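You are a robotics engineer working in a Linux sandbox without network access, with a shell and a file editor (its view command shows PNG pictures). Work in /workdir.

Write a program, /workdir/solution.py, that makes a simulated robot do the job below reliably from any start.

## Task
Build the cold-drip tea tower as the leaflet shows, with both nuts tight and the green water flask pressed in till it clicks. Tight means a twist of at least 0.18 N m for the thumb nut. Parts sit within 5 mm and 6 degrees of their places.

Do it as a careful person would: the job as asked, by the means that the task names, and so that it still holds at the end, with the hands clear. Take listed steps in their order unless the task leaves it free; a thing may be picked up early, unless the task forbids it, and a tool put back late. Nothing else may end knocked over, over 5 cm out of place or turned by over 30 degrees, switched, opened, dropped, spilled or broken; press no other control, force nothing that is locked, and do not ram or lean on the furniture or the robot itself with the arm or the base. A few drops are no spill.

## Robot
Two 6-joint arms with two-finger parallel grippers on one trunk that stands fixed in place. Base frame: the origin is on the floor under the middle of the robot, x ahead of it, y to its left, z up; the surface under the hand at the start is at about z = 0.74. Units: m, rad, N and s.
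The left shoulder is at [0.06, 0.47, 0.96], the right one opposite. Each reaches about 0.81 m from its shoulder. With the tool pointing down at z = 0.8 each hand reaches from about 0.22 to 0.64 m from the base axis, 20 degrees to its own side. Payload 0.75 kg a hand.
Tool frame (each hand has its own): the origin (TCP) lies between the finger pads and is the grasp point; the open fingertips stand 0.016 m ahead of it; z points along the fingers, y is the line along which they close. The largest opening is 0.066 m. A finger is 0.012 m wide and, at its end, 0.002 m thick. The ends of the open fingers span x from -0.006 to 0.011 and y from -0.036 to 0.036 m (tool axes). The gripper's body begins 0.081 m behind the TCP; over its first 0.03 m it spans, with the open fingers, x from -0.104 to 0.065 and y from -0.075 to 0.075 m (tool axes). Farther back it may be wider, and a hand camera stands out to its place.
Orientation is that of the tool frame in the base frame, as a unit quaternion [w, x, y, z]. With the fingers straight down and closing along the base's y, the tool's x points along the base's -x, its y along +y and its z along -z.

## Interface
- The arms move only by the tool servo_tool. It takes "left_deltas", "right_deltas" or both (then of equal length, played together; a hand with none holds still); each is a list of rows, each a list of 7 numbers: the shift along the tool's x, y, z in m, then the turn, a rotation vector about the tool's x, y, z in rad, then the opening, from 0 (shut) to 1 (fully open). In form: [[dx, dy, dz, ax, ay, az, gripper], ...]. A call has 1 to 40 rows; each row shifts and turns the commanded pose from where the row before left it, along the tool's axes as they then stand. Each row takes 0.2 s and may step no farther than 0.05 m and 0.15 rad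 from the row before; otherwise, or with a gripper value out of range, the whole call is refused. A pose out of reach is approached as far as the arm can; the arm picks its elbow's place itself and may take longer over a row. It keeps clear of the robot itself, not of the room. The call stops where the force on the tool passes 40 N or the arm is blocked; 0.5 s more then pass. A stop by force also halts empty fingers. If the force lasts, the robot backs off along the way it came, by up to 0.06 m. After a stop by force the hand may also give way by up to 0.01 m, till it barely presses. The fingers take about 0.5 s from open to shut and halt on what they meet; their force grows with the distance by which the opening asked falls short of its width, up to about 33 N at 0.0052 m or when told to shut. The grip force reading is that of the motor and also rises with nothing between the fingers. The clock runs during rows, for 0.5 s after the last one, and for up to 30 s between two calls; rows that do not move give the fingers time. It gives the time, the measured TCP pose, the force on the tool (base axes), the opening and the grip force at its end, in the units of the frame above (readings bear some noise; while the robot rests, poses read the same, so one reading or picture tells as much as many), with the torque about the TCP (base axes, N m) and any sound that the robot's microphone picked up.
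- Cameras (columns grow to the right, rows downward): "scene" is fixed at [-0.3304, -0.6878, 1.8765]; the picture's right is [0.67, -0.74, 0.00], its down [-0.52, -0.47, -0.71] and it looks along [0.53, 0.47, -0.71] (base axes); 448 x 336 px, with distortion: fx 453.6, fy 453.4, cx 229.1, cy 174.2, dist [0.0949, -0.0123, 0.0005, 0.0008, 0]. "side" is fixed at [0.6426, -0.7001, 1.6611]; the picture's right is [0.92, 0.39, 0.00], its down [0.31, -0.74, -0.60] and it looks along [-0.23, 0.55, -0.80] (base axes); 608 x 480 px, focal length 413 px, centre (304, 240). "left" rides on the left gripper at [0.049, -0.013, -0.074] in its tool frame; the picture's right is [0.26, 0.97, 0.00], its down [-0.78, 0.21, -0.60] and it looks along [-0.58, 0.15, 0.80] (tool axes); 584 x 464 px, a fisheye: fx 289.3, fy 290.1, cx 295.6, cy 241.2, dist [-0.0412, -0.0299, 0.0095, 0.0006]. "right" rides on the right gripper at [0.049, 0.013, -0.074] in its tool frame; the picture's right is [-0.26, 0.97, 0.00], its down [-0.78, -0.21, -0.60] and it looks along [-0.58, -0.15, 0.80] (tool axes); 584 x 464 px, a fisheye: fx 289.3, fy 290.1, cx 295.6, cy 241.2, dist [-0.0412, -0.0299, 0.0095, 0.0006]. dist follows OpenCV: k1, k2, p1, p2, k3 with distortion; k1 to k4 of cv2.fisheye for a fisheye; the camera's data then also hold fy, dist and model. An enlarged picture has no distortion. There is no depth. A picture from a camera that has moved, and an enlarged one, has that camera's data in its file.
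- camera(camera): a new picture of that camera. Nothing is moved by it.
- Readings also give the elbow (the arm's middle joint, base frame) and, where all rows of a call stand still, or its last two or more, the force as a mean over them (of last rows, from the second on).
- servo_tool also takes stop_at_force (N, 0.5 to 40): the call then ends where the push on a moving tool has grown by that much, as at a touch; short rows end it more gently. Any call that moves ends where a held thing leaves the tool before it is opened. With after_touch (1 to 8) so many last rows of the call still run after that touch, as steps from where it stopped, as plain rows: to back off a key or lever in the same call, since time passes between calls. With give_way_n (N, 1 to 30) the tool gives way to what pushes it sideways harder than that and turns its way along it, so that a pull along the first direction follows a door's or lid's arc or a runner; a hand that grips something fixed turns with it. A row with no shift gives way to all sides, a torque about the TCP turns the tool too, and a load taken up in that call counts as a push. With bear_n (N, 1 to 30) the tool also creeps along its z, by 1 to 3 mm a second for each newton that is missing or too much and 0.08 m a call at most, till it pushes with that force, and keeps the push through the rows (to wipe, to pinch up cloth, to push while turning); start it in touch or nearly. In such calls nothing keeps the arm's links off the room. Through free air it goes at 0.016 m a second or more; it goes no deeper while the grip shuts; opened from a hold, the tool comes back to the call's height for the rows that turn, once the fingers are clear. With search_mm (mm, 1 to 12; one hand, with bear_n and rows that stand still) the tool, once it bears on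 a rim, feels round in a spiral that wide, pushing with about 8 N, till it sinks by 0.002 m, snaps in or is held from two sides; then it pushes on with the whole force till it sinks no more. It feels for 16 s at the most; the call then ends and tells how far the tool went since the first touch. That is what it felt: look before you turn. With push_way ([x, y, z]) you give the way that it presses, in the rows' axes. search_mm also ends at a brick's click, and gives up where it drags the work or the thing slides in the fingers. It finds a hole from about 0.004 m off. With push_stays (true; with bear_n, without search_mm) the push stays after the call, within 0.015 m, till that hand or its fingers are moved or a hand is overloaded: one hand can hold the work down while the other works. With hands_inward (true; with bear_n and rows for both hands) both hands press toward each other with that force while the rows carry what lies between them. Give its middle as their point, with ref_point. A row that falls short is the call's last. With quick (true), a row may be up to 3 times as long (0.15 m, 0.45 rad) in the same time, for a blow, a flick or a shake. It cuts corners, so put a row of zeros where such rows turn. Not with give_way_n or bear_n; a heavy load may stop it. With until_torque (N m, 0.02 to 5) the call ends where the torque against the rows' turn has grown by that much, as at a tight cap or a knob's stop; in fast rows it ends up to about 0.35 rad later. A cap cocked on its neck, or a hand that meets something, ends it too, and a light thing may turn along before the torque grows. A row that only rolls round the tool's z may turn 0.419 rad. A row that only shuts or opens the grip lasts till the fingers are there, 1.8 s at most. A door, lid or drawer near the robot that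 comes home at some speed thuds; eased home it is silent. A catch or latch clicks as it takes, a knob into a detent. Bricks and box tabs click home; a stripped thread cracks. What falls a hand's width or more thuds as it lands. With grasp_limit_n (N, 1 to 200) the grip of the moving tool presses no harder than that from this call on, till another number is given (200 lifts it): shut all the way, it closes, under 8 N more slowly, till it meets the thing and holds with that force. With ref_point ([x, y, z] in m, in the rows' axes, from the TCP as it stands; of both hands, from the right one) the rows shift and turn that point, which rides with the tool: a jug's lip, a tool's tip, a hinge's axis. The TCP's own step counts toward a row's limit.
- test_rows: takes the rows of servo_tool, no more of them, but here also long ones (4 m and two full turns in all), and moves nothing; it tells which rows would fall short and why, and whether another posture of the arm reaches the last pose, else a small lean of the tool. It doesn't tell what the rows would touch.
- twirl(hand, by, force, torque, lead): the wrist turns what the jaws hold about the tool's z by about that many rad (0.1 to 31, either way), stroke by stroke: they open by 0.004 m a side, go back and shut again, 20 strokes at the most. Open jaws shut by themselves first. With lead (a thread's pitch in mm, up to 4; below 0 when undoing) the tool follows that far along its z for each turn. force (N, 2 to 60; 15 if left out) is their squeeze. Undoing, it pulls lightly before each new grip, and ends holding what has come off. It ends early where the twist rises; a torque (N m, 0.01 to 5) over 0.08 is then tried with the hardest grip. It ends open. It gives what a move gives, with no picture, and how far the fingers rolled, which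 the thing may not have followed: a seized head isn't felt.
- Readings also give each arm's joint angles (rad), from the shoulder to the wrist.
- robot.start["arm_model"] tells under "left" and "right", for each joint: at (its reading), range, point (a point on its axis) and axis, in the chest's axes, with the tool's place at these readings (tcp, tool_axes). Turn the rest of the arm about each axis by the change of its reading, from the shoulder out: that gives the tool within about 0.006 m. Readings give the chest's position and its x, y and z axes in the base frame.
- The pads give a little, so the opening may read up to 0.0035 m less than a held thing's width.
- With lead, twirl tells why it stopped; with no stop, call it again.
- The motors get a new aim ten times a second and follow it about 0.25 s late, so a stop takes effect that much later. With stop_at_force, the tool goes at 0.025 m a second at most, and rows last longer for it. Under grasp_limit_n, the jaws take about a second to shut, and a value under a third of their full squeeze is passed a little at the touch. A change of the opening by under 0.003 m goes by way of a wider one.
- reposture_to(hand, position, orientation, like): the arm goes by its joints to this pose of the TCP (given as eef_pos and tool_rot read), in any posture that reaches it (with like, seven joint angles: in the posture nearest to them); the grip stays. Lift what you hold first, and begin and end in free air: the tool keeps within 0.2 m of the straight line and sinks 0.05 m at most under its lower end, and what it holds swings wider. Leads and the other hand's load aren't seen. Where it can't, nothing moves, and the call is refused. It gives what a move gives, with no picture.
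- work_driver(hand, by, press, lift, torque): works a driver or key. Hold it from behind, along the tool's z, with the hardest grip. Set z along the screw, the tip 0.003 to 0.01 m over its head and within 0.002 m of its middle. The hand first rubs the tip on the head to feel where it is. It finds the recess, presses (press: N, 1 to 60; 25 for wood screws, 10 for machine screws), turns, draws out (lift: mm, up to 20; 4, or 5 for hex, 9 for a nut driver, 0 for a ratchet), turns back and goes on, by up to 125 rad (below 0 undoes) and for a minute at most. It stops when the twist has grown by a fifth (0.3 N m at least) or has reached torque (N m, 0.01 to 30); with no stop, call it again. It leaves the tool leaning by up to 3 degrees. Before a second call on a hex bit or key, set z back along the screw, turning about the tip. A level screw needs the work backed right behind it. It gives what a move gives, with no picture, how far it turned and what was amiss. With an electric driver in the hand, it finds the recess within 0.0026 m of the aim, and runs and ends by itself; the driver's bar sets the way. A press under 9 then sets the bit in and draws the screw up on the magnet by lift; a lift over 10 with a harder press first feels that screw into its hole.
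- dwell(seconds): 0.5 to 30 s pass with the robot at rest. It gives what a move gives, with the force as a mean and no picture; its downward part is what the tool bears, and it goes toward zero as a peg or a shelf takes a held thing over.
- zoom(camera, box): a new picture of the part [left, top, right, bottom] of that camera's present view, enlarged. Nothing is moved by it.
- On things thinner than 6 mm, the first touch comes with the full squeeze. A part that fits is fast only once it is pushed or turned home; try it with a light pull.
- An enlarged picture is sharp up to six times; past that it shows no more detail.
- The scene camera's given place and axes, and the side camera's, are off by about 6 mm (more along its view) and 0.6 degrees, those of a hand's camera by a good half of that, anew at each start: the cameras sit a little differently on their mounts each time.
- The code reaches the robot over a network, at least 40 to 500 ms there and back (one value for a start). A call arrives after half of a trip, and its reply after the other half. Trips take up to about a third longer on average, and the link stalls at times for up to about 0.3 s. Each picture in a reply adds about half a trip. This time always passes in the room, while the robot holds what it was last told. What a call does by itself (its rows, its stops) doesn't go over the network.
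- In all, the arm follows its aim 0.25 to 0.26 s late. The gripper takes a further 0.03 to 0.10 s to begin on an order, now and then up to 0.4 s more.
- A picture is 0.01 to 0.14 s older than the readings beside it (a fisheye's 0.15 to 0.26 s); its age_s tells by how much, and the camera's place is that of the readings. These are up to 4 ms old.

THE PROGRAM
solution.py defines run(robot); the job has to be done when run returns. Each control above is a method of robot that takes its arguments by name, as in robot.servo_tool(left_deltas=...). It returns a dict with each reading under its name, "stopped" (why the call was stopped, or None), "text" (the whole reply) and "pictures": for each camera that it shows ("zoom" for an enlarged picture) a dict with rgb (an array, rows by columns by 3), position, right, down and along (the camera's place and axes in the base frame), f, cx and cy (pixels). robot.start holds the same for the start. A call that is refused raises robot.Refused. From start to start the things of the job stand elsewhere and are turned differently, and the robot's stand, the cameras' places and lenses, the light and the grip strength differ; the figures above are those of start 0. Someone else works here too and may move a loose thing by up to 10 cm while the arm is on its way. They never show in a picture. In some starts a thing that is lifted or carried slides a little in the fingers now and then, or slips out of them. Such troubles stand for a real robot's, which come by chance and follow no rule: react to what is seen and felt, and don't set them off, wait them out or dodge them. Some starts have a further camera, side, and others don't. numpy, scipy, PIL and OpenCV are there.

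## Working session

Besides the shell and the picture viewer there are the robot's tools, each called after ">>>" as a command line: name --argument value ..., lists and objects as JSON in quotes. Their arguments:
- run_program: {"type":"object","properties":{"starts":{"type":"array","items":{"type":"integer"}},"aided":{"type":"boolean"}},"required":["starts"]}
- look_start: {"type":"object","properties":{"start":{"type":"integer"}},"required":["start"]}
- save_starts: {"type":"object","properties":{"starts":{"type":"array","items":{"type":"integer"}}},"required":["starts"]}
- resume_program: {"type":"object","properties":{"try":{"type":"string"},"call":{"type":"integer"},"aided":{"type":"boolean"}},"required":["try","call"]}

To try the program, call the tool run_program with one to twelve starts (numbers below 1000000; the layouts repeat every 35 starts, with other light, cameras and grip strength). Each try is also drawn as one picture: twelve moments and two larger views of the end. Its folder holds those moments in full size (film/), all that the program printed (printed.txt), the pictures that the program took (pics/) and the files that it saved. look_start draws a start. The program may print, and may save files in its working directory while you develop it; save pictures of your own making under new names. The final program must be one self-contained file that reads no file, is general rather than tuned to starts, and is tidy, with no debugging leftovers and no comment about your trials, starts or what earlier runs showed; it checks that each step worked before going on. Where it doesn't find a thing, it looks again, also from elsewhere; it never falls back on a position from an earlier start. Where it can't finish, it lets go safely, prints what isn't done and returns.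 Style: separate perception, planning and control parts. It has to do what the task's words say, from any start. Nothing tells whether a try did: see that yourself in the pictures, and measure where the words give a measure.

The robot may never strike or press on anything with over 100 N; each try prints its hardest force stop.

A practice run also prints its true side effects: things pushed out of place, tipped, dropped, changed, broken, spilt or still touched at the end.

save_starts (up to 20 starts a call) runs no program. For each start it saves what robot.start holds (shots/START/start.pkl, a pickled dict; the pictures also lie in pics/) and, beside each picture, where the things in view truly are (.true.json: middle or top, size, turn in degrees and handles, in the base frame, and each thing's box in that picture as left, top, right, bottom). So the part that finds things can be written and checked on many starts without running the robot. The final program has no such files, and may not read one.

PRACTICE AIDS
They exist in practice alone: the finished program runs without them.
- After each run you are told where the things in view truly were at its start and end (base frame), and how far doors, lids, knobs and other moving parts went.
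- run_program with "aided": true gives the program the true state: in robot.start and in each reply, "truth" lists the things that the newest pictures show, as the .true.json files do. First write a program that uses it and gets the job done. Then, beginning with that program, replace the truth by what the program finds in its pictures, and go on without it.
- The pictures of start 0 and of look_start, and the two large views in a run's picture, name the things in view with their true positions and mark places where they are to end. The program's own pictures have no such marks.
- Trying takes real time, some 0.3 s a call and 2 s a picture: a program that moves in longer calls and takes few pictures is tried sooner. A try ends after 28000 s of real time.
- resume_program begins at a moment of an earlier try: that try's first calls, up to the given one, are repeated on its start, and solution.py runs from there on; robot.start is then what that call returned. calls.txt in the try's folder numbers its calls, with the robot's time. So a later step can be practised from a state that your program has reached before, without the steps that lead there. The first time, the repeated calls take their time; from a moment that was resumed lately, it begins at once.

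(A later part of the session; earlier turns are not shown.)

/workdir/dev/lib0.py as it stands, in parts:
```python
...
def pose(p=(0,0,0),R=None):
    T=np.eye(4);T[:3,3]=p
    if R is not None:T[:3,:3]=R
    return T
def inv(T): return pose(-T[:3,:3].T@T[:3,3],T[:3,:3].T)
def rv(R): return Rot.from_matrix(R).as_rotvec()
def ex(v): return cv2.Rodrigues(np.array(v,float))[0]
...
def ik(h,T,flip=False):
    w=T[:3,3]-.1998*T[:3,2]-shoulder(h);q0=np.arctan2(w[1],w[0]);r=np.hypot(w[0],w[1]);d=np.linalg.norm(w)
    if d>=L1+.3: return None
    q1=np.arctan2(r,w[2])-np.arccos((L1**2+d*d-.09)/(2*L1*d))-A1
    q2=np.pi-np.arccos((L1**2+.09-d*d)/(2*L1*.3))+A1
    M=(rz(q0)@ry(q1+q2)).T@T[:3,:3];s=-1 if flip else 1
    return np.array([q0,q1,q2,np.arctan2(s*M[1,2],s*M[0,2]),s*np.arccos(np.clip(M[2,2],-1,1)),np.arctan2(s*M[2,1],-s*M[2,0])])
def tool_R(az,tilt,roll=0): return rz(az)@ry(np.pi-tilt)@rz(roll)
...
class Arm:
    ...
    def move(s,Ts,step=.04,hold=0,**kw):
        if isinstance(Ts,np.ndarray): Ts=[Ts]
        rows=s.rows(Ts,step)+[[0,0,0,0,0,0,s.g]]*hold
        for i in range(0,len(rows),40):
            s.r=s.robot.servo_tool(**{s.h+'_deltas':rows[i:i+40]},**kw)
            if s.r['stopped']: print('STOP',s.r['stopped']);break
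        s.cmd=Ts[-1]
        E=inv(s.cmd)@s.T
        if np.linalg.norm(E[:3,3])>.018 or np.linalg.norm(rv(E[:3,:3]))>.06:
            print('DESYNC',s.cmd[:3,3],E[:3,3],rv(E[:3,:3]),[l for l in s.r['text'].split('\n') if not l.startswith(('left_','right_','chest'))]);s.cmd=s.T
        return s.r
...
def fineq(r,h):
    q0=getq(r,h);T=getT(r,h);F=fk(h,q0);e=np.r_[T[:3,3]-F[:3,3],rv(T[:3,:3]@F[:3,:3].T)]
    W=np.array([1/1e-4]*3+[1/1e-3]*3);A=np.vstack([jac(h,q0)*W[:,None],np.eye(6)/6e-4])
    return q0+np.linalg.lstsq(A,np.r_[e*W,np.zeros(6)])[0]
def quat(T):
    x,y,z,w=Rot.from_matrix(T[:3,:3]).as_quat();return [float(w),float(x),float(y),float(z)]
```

```bash
cd /workdir; cat runs/007_start6/out.txt; head -40 runs/007_start2/out.txt | cut -c1-90
```

```text
1.9 [-3.4  3.5 15.6  8.1  5.4 -2.6] ['time: 1.9']
0 [ -3.1   3.6 -13.9   7.4   5.   -2.4] [-0.27, 0.23, 1.16, 0.01, 0.71, 0.0] [-2.4, -2.7, -0.1]
0 [ -3.1   3.9 -13.4   7.3   4.5  -2.5] [0.08, -0.15, 0.82, 0.11, 0.54, 0.05] [-2.7, -2.1, 0.5]
5 [  4.5   9.2 -10.1   0.2   4.4  11.3] [-0.38, 0.34, 1.24, 0.01, 0.64, 0.02] [-2.4, -3.0, -0.6]
10 [ 7.4 12.8 -7.4  8.3  5.9 16.5] [-0.11, -0.04, 0.89, 0.01, 0.47, -0.01] [-2.5, -2.5, 0.0]
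15 [12.8 18.7 -0.3  8.4 13.6 19.5] [-0.34, 0.39, 1.3, -0.02, 0.63, -0.02] [-2.5, -3.1, -0.8]
20 [18.8 25.4  7.1  7.7 23.7 26.9] [-0.28, -0.08, 0.92, -0.01, 0.55, -0.01] [-2.4, -2.8, 0.2]
30 [27.8 37.2 19.5 26.2 32.6 25.1] [-0.0, -0.21, 1.02, 0.03, 0.56, -0.0] [-3.4, -3.0, 0.3]
40 [35.5 41.7 23.2 47.4 39.8 30.5] [-0.34, 0.54, 1.47, -0.01, 0.71, -0.01] [-2.7, -3.2, -1.0]
40 [35.8 41.9 23.9 48.6 40.  30.7] [0.2, -0.65, 0.79, 0.03, 0.5, -0.03] [-3.8, -3.0, 1.1]
40 [35.7 42.1 24.4 50.  39.6 30.1] [-0.51, 0.23, 1.15, -0.04, 0.59, -0.01] [-2.2, -3.2, -0.5]
35 [35.6 42.  24.7 43.4 37.7 28.5] [0.09, -0.85, -0.16, 0.0, 0.15, -0.01] [-1.3, -0.9, 1.8]
30 [31.7 42.7 24.9 39.9 35.2 28.1] [0.32, -0.49, -0.25, 0.07, 0.0, 0.03] [-0.6, 0.3, 1.1]
25 [28.6 42.3 24.7 26.5 32.7 28.6] [0.04, -0.23, -0.66, 0.02, -0.26, 0.03] [1.4, 1.4, 0.6]
20 [25.4 42.4 17.9 12.1 26.4 30.4] [0.17, -0.2, -0.93, -0.01, -0.43, 0.0] [2.1, 2.3, 0.5]
15 [17.1 42.6 10.9 15.5 21.2 19.4] [-0.25, -0.21, -1.06, -0.05, -0.47, 0.04] [2.9, 2.1, 0.5]
10 [10.1 26.5  9.3 14.4 14.7  2.6] [-0.15, 0.8, 0.21, -0.03, -0.03, -0.01] [1.2, 0.7, -1.5]
0 [ 1.  15.4  8.9  5.1  8.2 -1.9] [0.8, 0.42, -0.76, 0.13, -0.49, 0.02] [2.1, 3.8, -0.6]
-10 [-12.    4.6  -2.9   3.6  -4.9 -27.4] [-0.12, 0.54, -0.92, -0.06, -0.55, -0.0] [3.9, 3.2, -0.9]
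-20 [-19.6  -2.3 -10.6 -13.3 -18.1 -25.4] [-0.24, -0.11, -1.6, -0.08, -0.8, 0.02] [4.7, 3.6, 0.3]
-30 [-28.4 -14.3 -18.7 -24.7 -23.4 -27.7] [-0.29, 0.17, -1.15, -0.04, -0.59, 0.04] [4.0, 2.9, -0.2]
-30 [-28.5 -14.9 -19.1 -24.8 -23.4 -27.7] [0.09, 0.36, -1.09, 0.02, -0.64, 0.05] [3.7, 3.6, -0.6]
-25 [-27.9 -15.  -19.4 -36.4 -26.8 -20.3] [0.34, 0.09, -0.98, 0.02, -0.55, -0.0] [2.6, 3.1, -0.1]
-20 [-23.7 -15.5 -20.5 -22.6 -23.7 -18.5] [-0.26, 0.47, -0.03, -0.01, -0.13, 0.02] [1.3, 0.5, -1.0]
-15 [-17.  -16.  -20.5 -29.8 -23.2  -8.6] [-0.06, 0.7, 0.74, 0.05, 0.26, 0.02] [-0.6, -0.7, -1.3]
-10 [-13.7 -16.4 -17.2 -17.9 -11.5 -11.5] [-0.41, 0.43, 0.69, -0.1, 0.35, -0.06] [-0.5, -1.5, -0.7]
0 [ -6.3 -15.5 -12.2   1.3 -11.   -8.6] [-0.39, 0.32, 1.13, -0.04, 0.54, -0.03] [-2.1, -2.9, -0.7]
dither 0 [  0.8 -20.2  -7.    4.9  -0.7  -3.9] [ 1.5  2.4 14. ] [-0.7, 0.7, 1.8]
dither 0 [ -7.3  15.8   7.6   0.6 -12.4  -7. ] [  2.4  -2.4 -10.4] [0.7, 0.2, -2.1]
dither 0 [  1.4 -18.5   4.3  -1.2  -1.    1.1] [-1.1 -0.1  9. ] [-3.4, -2.0, 0.2]
dither 0 [  1.  -20.5  12.1  -1.5  -7.5   1.3] [-1.6 -0.5  8.2] [-2.5, -1.2, 0.4]
dither 1 [-2.1  7.5 -3.7  0.3  0.4 -4.5] [ 1.5 -0.3 -2.8] [3.0, 1.9, -0.1]
dither 1 [ -3.4 -12.2   6.7  -7.2  -8.2   3.4] [ 1.3 -1.7  5.2] [-1.5, -0.1, -0.6]
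dither 1 [ -1.9 -13.1   0.2  -0.1   1.9  -6.2] [ 0.8 -0.8  6.8] [-0.2, -0.6, 0.4]
dither 1 [-0.8  2.5  3.9 -9.6 -0.3  3.9] [ 0.3 -1.5 -2.6] [0.6, 0.7, 0.9]
dither 1.6 [-2.9 -6.4  8.  -2.4 -7.8 -7.9] [ 0.5 -1.8  1.3] [-0.4, -0.6, -1.0]
dither 1.6 [-2.9 -5.4  4.6 -1.9 -0.6 -3. ] [ 0.4 -2.1  1.4] [-0.8, -1.7, -1.8]
dither 1.6 [ -4.   -6.8   5.2   5.9 -10.6 -10.6] [ 1.1 -0.9  3. ] [-0.6, 0.5, 0.0]
dither 1.6 [ -4.8  -5.    4.1   8.8  -5.4 -13.3] [ 1.  -1.5  1.7] [-1.0, -1.0, 0.0]
dwell [ -5.1  -5.4   1.5   8.9  -4.9 -13. ] [ 1.5 -1.2  3. ] [0.1, -0.4, -0.5]
every row is in reach
-0.2 0 0 0.75 xmin 0.233
-0.2 1.57 0 0.75 xmin 0.248
-0.2 0 0.6 0.75 xmin 0.272
-0.2 0 1.57 0.83 xmin 0.393
-0.2 0 1.57 0.87 xmin 0.268
-0.2 0 1.57 0.9 xmin 0.104
-0.47 0 0.6 0.75 xmin 0.573
-0.47 0 0 0.75 xmin 0.237
-0.2 0 0 0.83 xmin 0.186
-0.2 0 0 0.85 xmin 0.104
-0.2 0 0 0.87 xmin 0.104
2.1 [ 4.  25.7 -5.7  1.6 16.5  0.9] ['time: 2.1']
0 [ 2.8 25.9  1.7 -1.3  7.9  2.8] [0.51, -0.47, -1.21, 0.0, -0.59, -0.02] [1.9, 2.9, 0.9]
0 [ 2.7 25.9  1.6 -1.3  7.9  2.8] [0.16, -0.13, -0.86, 0.05, -0.44, 0.05] [2.0, 2.2, 0.3]
5 [ 2.2 25.5  0.7  8.2  7.4  2.2] [-0.03, 0.14, 0.13, 0.0, 0.04, 0.01] [-0.1, -0.1, -0.3]
10 [ 6.6 25.3  0.3 10.7  7.7  7.7] [0.27, -0.39, 0.07, 0.02, 0.12, -0.02] [-1.3, -0.5, 0.8
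15 [11.8 25.6  0.8 15.4 12.5 11.6] [-0.4, 0.36, 0.91, -0.11, 0.41, -0.07] [-1.4, -2.3, -0.
20 [16.3 26.1  8.3 21.5 20.6 12.7] [0.12, -0.07, 1.06, 0.03, 0.54, -0.01] [-3.4, -2.7, 0.0
30 [25.4 33.3 15.8 36.6 27.  14.9] [-0.11, 0.19, 1.39, 0.06, 0.71, 0.03] [-3.5, -3.3, -0.4
40 [37.3 43.  22.4 38.1 34.4 39.3] [-0.03, -0.02, 1.02, 0.02, 0.54, -0.02] [-2.9, -2.7, 0.
40 [37.4 43.4 22.7 38.6 34.3 39.4] [-0.17, 0.28, 1.14, -0.04, 0.55, -0.03] [-2.5, -2.6, -0
40 [37.7 43.7 24.  38.6 35.9 39.4] [-0.11, -0.09, 0.76, -0.01, 0.41, -0.03] [-2.2, -2.3, 0
35 [37.8 44.  25.9 40.3 39.7 37.4] [-0.13, 0.18, 1.07, 0.04, 0.5, 0.02] [-2.6, -2.6, -0.5]
30 [35.4 44.8 26.6 29.1 39.2 39.2] [0.15, 0.01, -0.2, 0.0, -0.04, -0.02] [0.5, 0.8, 0.2]
25 [28.  44.4 24.7 31.  35.5 18.1] [0.45, -0.15, -0.67, 0.04, -0.32, 0.0] [1.1, 2.1, 0.4]
20 [19.7 45.3 19.3 33.2 23.7  9.5] [-0.19, -0.47, -1.4, -0.13, -0.6, -0.03] [3.3, 2.5, 1.0
15 [16.5 44.7 12.2 19.3 18.6 14.6] [0.62, -0.13, -1.01, 0.07, -0.51, 0.01] [1.9, 3.2, 0.4]
10 [ 9.3 21.1 10.6 17.1 16.6 -2.6] [0.38, 0.59, -0.61, 0.04, -0.4, 0.01] [2.5, 3.2, -0.9]
0 [ 2.  10.4  0.8  5.2  2.6 -1.5] [0.27, 0.05, -1.45, 0.01, -0.78, 0.03] [3.9, 4.2, 0.0]
-10 [ -9.7   0.1  -9.2  -3.4  -8.1 -22.4] [0.32, 0.25, -1.35, -0.01, -0.78, -0.0] [4.0, 4.
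-20 [-20.2  -9.4 -18.1 -12.4 -16.1 -29.4] [0.01, 0.39, -0.98, 0.0, -0.53, 0.02] [3.7, 3.3,
-30 [-29.  -20.6 -27.3 -31.6 -23.5 -25.2] [-0.04, 0.13, -1.21, -0.07, -0.63, -0.01] [3.8, 
-30 [-29.1 -21.4 -31.1 -36.9 -27.5 -22.5] [-0.02, -0.33, -1.61, -0.05, -0.78, 0.01] [4.0, 
-25 [-28.1 -21.8 -31.8 -33.7 -28.4 -16.5] [-0.8, 0.08, -0.52, -0.16, -0.25, -0.0] [2.6, 0.
-20 [-25.3 -22.8 -31.5 -12.7 -23.5 -30.7] [-0.07, 0.54, 0.52, -0.02, 0.15, -0.03] [-0.3, -
-15 [-21.3 -22.5 -22.4  -8.4 -16.6 -25.4] [0.25, 0.08, 0.78, 0.06, 0.34, -0.01] [-2.4, -1.
-10 [-16.3 -22.9 -17.5  -5.3 -11.3 -18.1] [0.0, 0.66, 1.09, 0.06, 0.43, 0.01] [-1.8, -1.6,
0 [ -5.7 -22.1  -5.9  -1.4  -0.8  -4.4] [-0.3, 0.3, 1.45, 0.03, 0.73, 0.02] [-3.2, -3.5, -
dither 0 [  0.1 -24.4  -2.9   0.4   7.8  -3.2] [ 0.5  0.1 13.7] [0.4, 0.6, 1.1]
dither 0 [-5.1 12.7  5.2 -1.7 -0.3 -5.1] [ 1.3 -3.  -9.1] [0.9, 0.4, -1.9]
dither 0 [  2.  -21.3   8.6  -6.5   6.2   3.8] [-2.4 -2.   8.1] [-2.3, -2.2, -0.8]
dither 0 [  2.2 -20.3   4.3  -4.9   8.9   1.2] [-1.6 -0.8  9.2] [-3.0, -2.9, 0.5]
dither 1 [-2.  -1.7  4.3  9.2  0.  -9.4] [-0.7 -0.9 -0.9] [0.1, 0.1, 0.0]
dither 1 [ -1.4 -14.3   7.2  -8.5  -7.6   5.2] [ 0.5 -1.3  6.2] [-0.4, -1.0, 0.0]
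dither 1 [ -0.9 -11.5   6.   -7.8  -2.3   4.2] [-0.1 -1.5  4.4] [0.2, 0.0, 0.1]
dither 1 [-2.7 -2.9  5.8 -2.2 -6.8 -4.8] [ 0.6 -1.2  0.1] [1.5, 1.6, 0.6]
dither 1.6 [-4.2 -9.  10.   1.4 -4.1 -3.4] [-0.2 -3.   1.4] [-0.3, -0.7, -0.7]
dither 1.6 [ -4.7  -4.9   3.8  17.4   0.4 -21.8] [-0.2 -1.4  1. ] [-0.7, -0.6, -1.3]
dither 1.6 [-0.2 -6.9  2.2  3.2 -0.1 -4.5] [-0.4 -0.2  3. ] [0.4, 0.9, -0.2]
dither 1.6 [-4.3 -6.7  4.9  1.7 -1.8 -1.2] [ 0.8 -2.4  2. ] [0.4, -0.1, 0.1]
dwell [-3.8 -7.6  4.2  0.3 -2.2 -0.5] [ 0.8 -2.   2.9] [0.1, -0.4, -0.8]
```

```bash
cd /workdir; sed -i 's/>.018 or np.linalg.norm(rv(E\[:3,:3\]))>.06/>.05 or np.linalg.norm(rv(E[:3,:3]))>.15/' dev/lib0.py; cat > solution.py <<'E'
import sys; sys.path.insert(0,'/workdir/dev')
from lib0 import *
def run(robot):
    np.set_printoptions(precision=1)
    f=open('out.txt','w')
    def pr(*a): print(*a,file=f,flush=True)
    h='right';a=Arm(robot,h);rng=np.random.default_rng(0)
    T=pose([.48,-.1,.95],tool_R(.6,.7));q0=ik(h,T);pr(q0.round(3).tolist())
    log=[]
    for T1 in (pose([0,0,-.06])@T,T,pose([0,0,.06])@T,T):
      a.r=robot.reposture_to(hand=h,position=T1[:3,3].tolist(),orientation=quat(T1));a.cmd=T1
      pr('rep',(fineq(a.r,h)-ik(h,T1))*1e3)
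    def st(tag,row,n):
        for i in range(n):
            a.r=r=robot.servo_tool(right_deltas=[row+[1]]);a.cmd=a.cmd@pose(row[:3],ex(row[3:]));E=inv(T)@a.T
            pr(tag,(ik(h,a.cmd)-q0)*1e3,(fineq(r,h)-q0)*1e3,E[:3,3]*1e3,rv(E[:3,:3])*1e3)
    st('rz',[0,0,0,0,0,.003],12);st('rx',[0,0,0,.003,0,0],12);st('y',[0,.0004,0,0,0,0],12);st('-y',[0,-.0004,0,0,0,0],14)
    up=(T[:3,:3].T@[0,0,.004]).tolist()
    st('up',up+[0,0,0],12);st('dn',[-x for x in up]+[0,0,0],12)
E
```

```text
(no output)
```

>>> run_program --starts '[6]' --aided true

```text
start 6: the program ran to its end; ended at 79 s after 78 calls; force stops 0; side effects: none; picture: runs/008_start6/film.png
truly, at the start (base frame, m): tower post middle [0.542, 0.005, 0.751], turned -89.0 degrees; tower post middle [0.547, 0.073, 0.751], turned -95.0 degrees; square-holed shelf middle [0.733, -0.249, 0.746], turned -97.0 degrees; round-holed shelf middle [0.597, -0.395, 0.746], turned 4.0 degrees; glass carafe middle [0.659, 0.163, 0.782], turned 67.0 degrees; china funnel middle [0.628, 0.319, 0.75], turned 22.0 degrees; leaf chamber middle [0.522, 0.246, 0.777], turned 90.0 degrees; tall sieve middle [0.393, 0.152, 0.769], turned 114.0 degrees; rolled tea ball middle [0.457, -0.158, 0.754], turned -41.0 degrees; drip spreader middle [0.439, -0.482, 0.748], turned -103.0 degrees; brass dripper middle [0.459, -0.306, 0.76], turned 5.0 degrees; walnut lid middle [0.59, -0.565, 0.753], turned -136.0 degrees; thumb nut middle [0.443, -0.081, 0.753], turned -33.0 degrees; thumb nut middle [0.375, -0.303, 0.753], turned 114.0 degrees; green water flask middle [0.534, -0.302, 0.784], turned -3.0 degrees; tiny dish middle [0.41, -0.225, 0.746], turned -90.0 degrees
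truly, at the end (base frame, m): tower post middle [0.542, 0.005, 0.751], turned -89.0 degrees; tower post middle [0.547, 0.073, 0.751], turned -95.0 degrees; square-holed shelf middle [0.733, -0.249, 0.746], turned -97.0 degrees; round-holed shelf middle [0.597, -0.395, 0.746], turned 4.0 degrees; glass carafe middle [0.659, 0.163, 0.782], turned 67.0 degrees; china funnel middle [0.628, 0.319, 0.75], turned 22.0 degrees; leaf chamber middle [0.522, 0.246, 0.777], turned 90.0 degrees; tall sieve middle [0.393, 0.152, 0.769], turned 114.0 degrees; rolled tea ball middle [0.457, -0.158, 0.754], turned -41.0 degrees; drip spreader middle [0.439, -0.482, 0.748], turned -103.0 degrees; brass dripper middle [0.459, -0.306, 0.76], turned 5.0 degrees; walnut lid middle [0.59, -0.565, 0.753], turned -136.0 degrees; thumb nut middle [0.443, -0.081, 0.753], turned -33.0 degrees; thumb nut middle [0.375, -0.303, 0.753], turned 114.0 degrees; green water flask middle [0.534, -0.302, 0.784], turned -3.0 degrees; marble plinth middle [0.58, -0.15, 0.755], turned -90.0 degrees
```

```bash
cd /workdir; cat runs/008_start6/out.txt | tr -s ' '
```

```text
[0.758, 0.344, 1.637, -0.223, 0.477, 0.321]
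rep [-2.1 5.4 12.1 1.5 8.6 3.1]
rep [-2.6 42.3 13.9 1.1 -4.2 2.4]
rep [-2.3 41.9 17. -0.5 -6.1 4.1]
rep [-2.1 3. -1.8 7.2 9.9 -4.8]
rz [0. 0. 0. 0. 0. 3.] [-1.9 5.3 0.3 3.5 6.3 -2.4] [ 3.3 -1.2 2.3] [ 2. 12.9 2.1]
rz [0. 0. 0. 0. 0. 6.] [-1.7 5.4 1.2 3.5 5.6 -2.4] [ 3.5 -1.1 2.5] [ 2. 12.9 2.1]
rz [0. 0. 0. 0. 0. 9.] [-1.6 5.5 1.4 3.5 5.6 -2.4] [ 3.7 -1. 2.6] [ 2. 12.9 2.1]
rz [ 0. 0. 0. 0. 0. 12.] [-1.6 6.1 1.9 1.5 5.5 9.7] [ 4.1 -1.2 2.9] [ 3.7 12. 12.3]
rz [ 0. 0. 0. 0. 0. 15.] [-1.5 6.4 2.6 -2.2 5.4 11.2] [ 4.4 -1.5 3.1] [ 6.6 13.3 9.2]
rz [ 0. 0. 0. 0. 0. 18.] [-1.4 6.7 3.2 10.5 4.6 5.8] [ 5. -0.3 3.2] [-0.2 14.9 16.4]
rz [ 0. 0. 0. 0. 0. 21.] [-1.6 6.8 3.5 12.3 4.4 5.5] [ 5.3 -0.3 3.4] [-1.9 14.3 17. ]
rz [ 0. 0. 0. 0. 0. 24.] [-1.4 7.6 4.8 1.7 0.6 23.8] [ 5.1 -0.8 3.9] [ 2.1 12.2 26.4]
rz [ 0. 0. 0. 0. 0. 27.] [-1.2 7.8 4.9 1.6 0.9 23.5] [ 5.3 -0.8 4. ] [ 0.9 14.2 24.8]
rz [ 0. 0. 0. 0. 0. 30.] [-1.2 7.9 5.3 1.6 0.9 23.5] [ 5.6 -0.8 4.1] [ 0.9 14.2 24.8]
rz [ 0. 0. 0. 0. 0. 33.] [-1.2 8.1 5.5 1.4 -1. 23.5] [ 5.4 -0.7 4.2] [ 1.4 12.4 24.6]
rz [ 0. 0. 0. 0. 0. 36.] [-1.5 7.9 6.4 5.4 0.7 28.6] [ 6.1 -0.6 4.3] [ 1.6 15.9 33.9]
rx [ 1.4 0.3 -0.6 -7.8 1.6 44. ] [-1.4 8.8 5. 3.5 2.7 28.5] [ 6.2 -0.9 4.3] [ 0.7 15.5 31.6]
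rx [ 2.7 0.6 -1.1 -15.6 3.2 51.8] [-1.3 8.9 4.8 3.5 2.6 28.5] [ 6.1 -0.8 4.4] [ 0.7 15.5 31.6]
rx [ 4.1 1. -1.7 -23.3 4.8 59.7] [ 0.9 8.7 5.3 -13.5 6.3 51.5] [ 6.6 -1.3 4.1] [ 9.1 17.6 37.9]
rx [ 5.4 1.3 -2.3 -30.9 6.4 67.5] [ 2.2 9.5 4.8 -29.8 7.8 63.5] [ 6.5 -2.1 4.5] [17.2 15.6 34.3]
rx [ 6.8 1.7 -2.8 -38.5 8.1 75.2] [ 3.7 9.7 4.8 -34.8 8. 66.6] [ 6.5 -1.8 4.5] [18.3 16.4 31.9]
rx [ 8.2 2. -3.4 -46. 9.8 82.9] [ 3.8 9.9 4.8 -34.7 7.9 66.6] [ 6.5 -1.7 4.6] [18.3 16.4 31.9]
rx [ 9.5 2.4 -4. -53.5 11.6 90.5] [ 4. 10. 4.8 -34.7 7.9 66.6] [ 6.6 -1.5 4.7] [18.3 16.4 31.9]
rx [ 10.9 2.8 -4.6 -60.9 13.4 98. ] [ 6.4 9.7 3.1 -49. 18.3 87.1] [ 7.3 -2.1 4.1] [25.5 20.5 36.6]
rx [ 12.2 3.2 -5.2 -68.3 15.2 105.5] [ 6.9 10.1 1.9 -50.6 18.9 87.5] [ 7. -2. 4.1] [25.5 20.5 36.6]
rx [ 13.6 3.6 -5.8 -75.6 17. 113. ] [ 10.8 10.8 1.3 -69.5 19.5 103.7] [ 6.5 -1.6 4.2] [31.8 18. 33.7]
rx [ 14.9 4. -6.5 -82.9 18.8 120.4] [ 11. 10.9 1. -69.4 19.4 103.8] [ 6.4 -1.4 4.2] [31.8 18. 33.7]
rx [ 16.3 4.4 -7.1 -90. 20.7 127.7] [ 11.1 11.5 0.1 -69.7 19.8 103.4] [ 6.3 -1.4 4.3] [31.2 18.2 31.9]
y [ 17.2 4.6 -7.5 -91.1 21.1 129.2] [ 11.1 11.7 -0.3 -69.7 19.9 103.4] [ 6.2 -1.4 4.2] [31.2 18.2 31.9]
y [ 18.1 4.9 -8. -92.1 21.5 130.8] [ 12. 11.9 -0.6 -73.3 19.8 108.5] [ 6. -1.1 4.2] [31.8 18. 33.7]
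y [ 19. 5.2 -8.4 -93. 21.9 132.3] [ 13.8 12. -0.4 -74.6 19.7 110.6] [ 6.2 -0.3 4.2] [32.4 16.2 33.5]
y [ 19.9 5.5 -8.8 -94. 22.3 133.8] [ 13.9 12.5 -1.3 -74.5 20.2 110.6] [ 6.1 -0.2 4.2] [32.4 16.2 33.5]
y [ 20.7 5.7 -9.2 -95. 22.7 135.4] [ 14. 12.7 -1.5 -74.9 20.1 112.2] [ 6. -0.2 4.3] [32.4 16.2 33.5]
y [ 21.6 6. -9.7 -96. 23.1 136.9] [ 15.3 13. -1.8 -76.6 19.9 114.3] [6. 0.5 4.4] [32.4 16.2 33.5]
y [ 22.5 6.3 -10.1 -97. 23.5 138.4] [ 16.3 13.6 -2.2 -78.4 20. 115.7] [6. 0.8 4.5] [32.4 16.2 33.5]
y [ 23.4 6.6 -10.6 -98. 23.9 140. ] [ 16.3 13.7 -2.2 -78.4 20. 115.7] [6.1 0.8 4.5] [32.4 16.2 33.5]
y [ 24.3 6.9 -11. -99. 24.4 141.5] [ 16.9 14.1 -2.6 -80.2 21.3 117.7] [6.2 1. 4.7] [32.4 16.2 33.5]
y [ 25.2 7.1 -11.4 -99.9 24.8 143. ] [ 19.3 13.9 -2.5 -81.6 21.6 121.5] [6.3 2.1 4.5] [32.4 16.2 33.5]
y [ 26.1 7.4 -11.9 -100.9 25.2 144.5] [ 19.6 13.9 -2.3 -81.6 21.7 121.5] [6.5 2.3 4.5] [32.4 16.2 33.5]
y [ 27. 7.7 -12.3 -101.9 25.6 146. ] [ 20.8 14.2 -2.3 -83.1 21.9 122.9] [6.6 2.8 4.5] [31.8 18. 33.7]
-y [ 26.1 7.4 -11.9 -100.9 25.2 144.5] [ 21.3 14.7 -2.4 -83.7 22.1 122.5] [6.8 3. 4.7] [33.5 16.9 31. ]
-y [ 25.2 7.1 -11.4 -99.9 24.8 143. ] [ 21.4 14.9 -3.3 -83.7 23.5 122.5] [6.7 3. 4.7] [33.5 16.9 31. ]
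-y [ 24.3 6.9 -11. -99. 24.4 141.5] [ 21.3 15.2 -3.8 -81.5 23.6 122.7] [6.7 3.1 4.7] [31.8 18. 33.7]
-y [ 23.4 6.6 -10.6 -98. 23.9 140. ] [ 21.3 15.4 -4. -81.5 23.4 122.7] [6.6 3.2 4.8] [31.8 18. 33.7]
-y [ 22.5 6.3 -10.1 -97. 23.5 138.4] [ 21.2 15.7 -4.1 -81.5 23.3 122.6] [6.6 3.1 4.9] [31.8 18. 33.7]
-y [ 21.6 6. -9.7 -96. 23.1 136.9] [ 21.2 16. -4.9 -81.5 23.9 122.6] [6.6 3.1 4.9] [31.8 18. 33.7]
-y [ 20.7 5.7 -9.2 -95. 22.7 135.4] [ 21.1 16.2 -4.9 -80.5 23.9 121.6] [6.7 3.1 5. ] [31.8 18. 33.7]
-y [ 19.9 5.5 -8.8 -94. 22.3 133.8] [ 20.9 16.3 -4.9 -80.6 23.8 121.6] [6.7 3. 5.1] [31.8 18. 33.7]
-y [ 19. 5.2 -8.4 -93. 21.9 132.3] [ 20.7 16.5 -4.8 -80.4 23.6 121.5] [6.8 3. 5.2] [31.8 18. 33.7]
-y [ 18.1 4.9 -8. -92.1 21.5 130.8] [ 18.8 16.4 -4.1 -78.6 23.4 117.8] [6.8 2. 5.4] [33.8 19.2 33.5]
-y [ 17.2 4.6 -7.5 -91.1 21.1 129.2] [ 18.8 16.9 -4.8 -78.5 23.8 117.7] [6.9 2. 5.4] [33.8 19.2 33.5]
-y [ 16.3 4.4 -7.1 -90. 20.7 127.7] [ 17.2 16.7 -4.3 -74.8 23.2 112.5] [6.9 1.4 5.6] [30.6 20. 32.1]
-y [ 15.4 4.1 -6.7 -89. 20.3 126.1] [ 14.6 16.6 -4.2 -74.4 23.1 110.8] [6.8 0.1 5.6] [33.8 19.2 33.5]
-y [ 14.5 3.8 -6.3 -88. 19.9 124.6] [ 14.3 16.9 -3.5 -73.8 22.1 110.5] [7.1 0. 5.8] [35.1 21.5 33.1]
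up [ 14.5 -1.3 -12.7 -81.7 31. 117.4] [ 14. 17. -3.7 -71.5 28.6 105.8] [ 8.3 -0.4 5.8] [35.3 26.5 31.6]
up [ 14.5 -6.3 -19.3 -75.6 42. 110.4] [ 13.9 17.1 -7.4 -81.2 42.8 119.2] [ 8.8 -2.3 5.2] [45.5 33.6 35.2]
up [ 14.6 -11.2 -26. -69.8 53.2 103.7] [ 14.3 16.8 -12.8 -74.9 53.7 114.5] [ 8.5 -2.1 4.3] [46.5 40. 37.5]
up [ 14.6 -15.9 -33. -64.2 64.4 97.2] [ 14.2 16.6 -23.4 -67.9 65.7 105.4] [ 6. -1.9 2.8] [45.3 42. 36. ]
up [ 14.7 -20.5 -40.1 -58.9 75.7 91. ] [ 13.8 16.1 -27.1 -61.3 74.3 96. ] [ 5.9 -2. 2.1] [44.7 46.6 32.1]
up [ 14.7 -25. -47.4 -53.7 87. 84.9] [ 14.3 16.2 -33.3 -57.4 87.5 91.5] [ 5.8 -2. 1.2] [45.2 53.8 33.2]
up [ 14.7 -29.3 -55. -48.7 98.4 79. ] [ 14.7 14.7 -45.4 -50.4 100.6 82.3] [ 2.3 -1.4 -1.2] [43.8 55.2 31. ]
up [ 14.8 -33.5 -62.7 -44. 109.8 73.3] [ 14.4 10.1 -52.2 -45.6 111.4 77.5] [-0.3 -1.6 -4.2] [46.5 56.1 32.7]
up [ 14.8 -37.5 -70.5 -39.4 121.3 67.8] [ 14.3 2.6 -57.7 -40. 124.1 69.2] [-2.9 -1.7 -8.2] [45. 53.2 32.6]
up [ 14.8 -41.4 -78.6 -35. 132.9 62.4] [ 14.2 -1.5 -64.1 -36.6 134.2 66.5] [ -5.3 -1.8 -11. ] [46.5 56.1 32.7]
up [ 14.9 -45.1 -86.9 -30.7 144.5 57.2] [ 14.5 -5.2 -72. -34.8 145.5 65.5] [ -8. -1.8 -13.8] [47.7 54.1 34.3]
up [ 14.9 -48.7 -95.4 -26.6 156.2 52.2] [ 14.7 -5.3 -83.7 -31.6 158.1 61.4] [-10.7 -1.8 -15.8] [47.7 54.1 34.3]
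dn [ 14.9 -45.1 -86.9 -30.7 144.5 57.2] [ 14.1 -6.6 -83.7 -31.6 153. 61.3] [-12.1 -1.7 -16.2] [45. 48.8 34.7]
dn [ 14.8 -41.4 -78.6 -35. 132.9 62.4] [ 14.6 -6.6 -82.1 -34.1 140.9 61.9] [-13.8 -0.9 -15.9] [43.2 39.2 34.1]
dn [ 14.8 -37.5 -70.5 -39.4 121.3 67.8] [ 14.5 -6.4 -77.3 -38.2 131.5 67.1] [-13.5 -1. -14.9] [43.6 32.4 35.4]
dn [ 14.8 -33.5 -62.7 -44. 109.8 73.3] [ 14.7 -7.2 -67. -45.6 121.4 76. ] [-11.3 -1.3 -13.7] [46.6 31. 36.3]
dn [ 14.7 -29.3 -55. -48.7 98.4 79. ] [ 14.5 -6.9 -57.6 -48.8 107.6 79.3] [ -9.7 -1.3 -12.1] [42.2 28.4 33.8]
dn [ 14.7 -25. -47.4 -53.7 87. 84.9] [ 14.9 -6.6 -50.3 -54.4 96.8 86.5] [ -8.5 -1.2 -10.9] [41.4 25.2 35.5]
dn [ 14.7 -20.5 -40.1 -58.9 75.7 91. ] [ 14.9 -6.4 -42. -59.6 84.5 93.6] [-7. -1.2 -9.5] [41.7 18.4 36.8]
dn [ 14.6 -15.9 -33. -64.2 64.4 97.2] [ 14.9 -6.5 -33.7 -64.7 72.4 98.3] [-5.8 -1.2 -8.3] [39.8 16.3 35.4]
dn [ 14.6 -11.2 -26. -69.8 53.2 103.7] [ 14.8 -3.2 -30.5 -69.6 62.2 105.3] [-5.2 -1.1 -6.5] [39.1 13.1 37.1]
dn [ 14.5 -6.3 -19.3 -75.6 42. 110.4] [ 15. -1.4 -20.7 -76.5 50. 112.5] [-2.5 -1.1 -4.3] [39.6 11.3 36.9]
dn [ 14.5 -1.3 -12.7 -81.7 31. 117.4] [ 15.3 3.5 -14.3 -83.6 39.6 121.2] [ 0. -1.1 -1.3] [39.6 11.3 36.9]
dn [ 14.5 3.8 -6.3 -88. 19.9 124.6] [ 15.2 9.2 -6.9 -90.6 27. 128.7] [ 3. -1.1 2. ] [42.6 9.8 37.9]
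```

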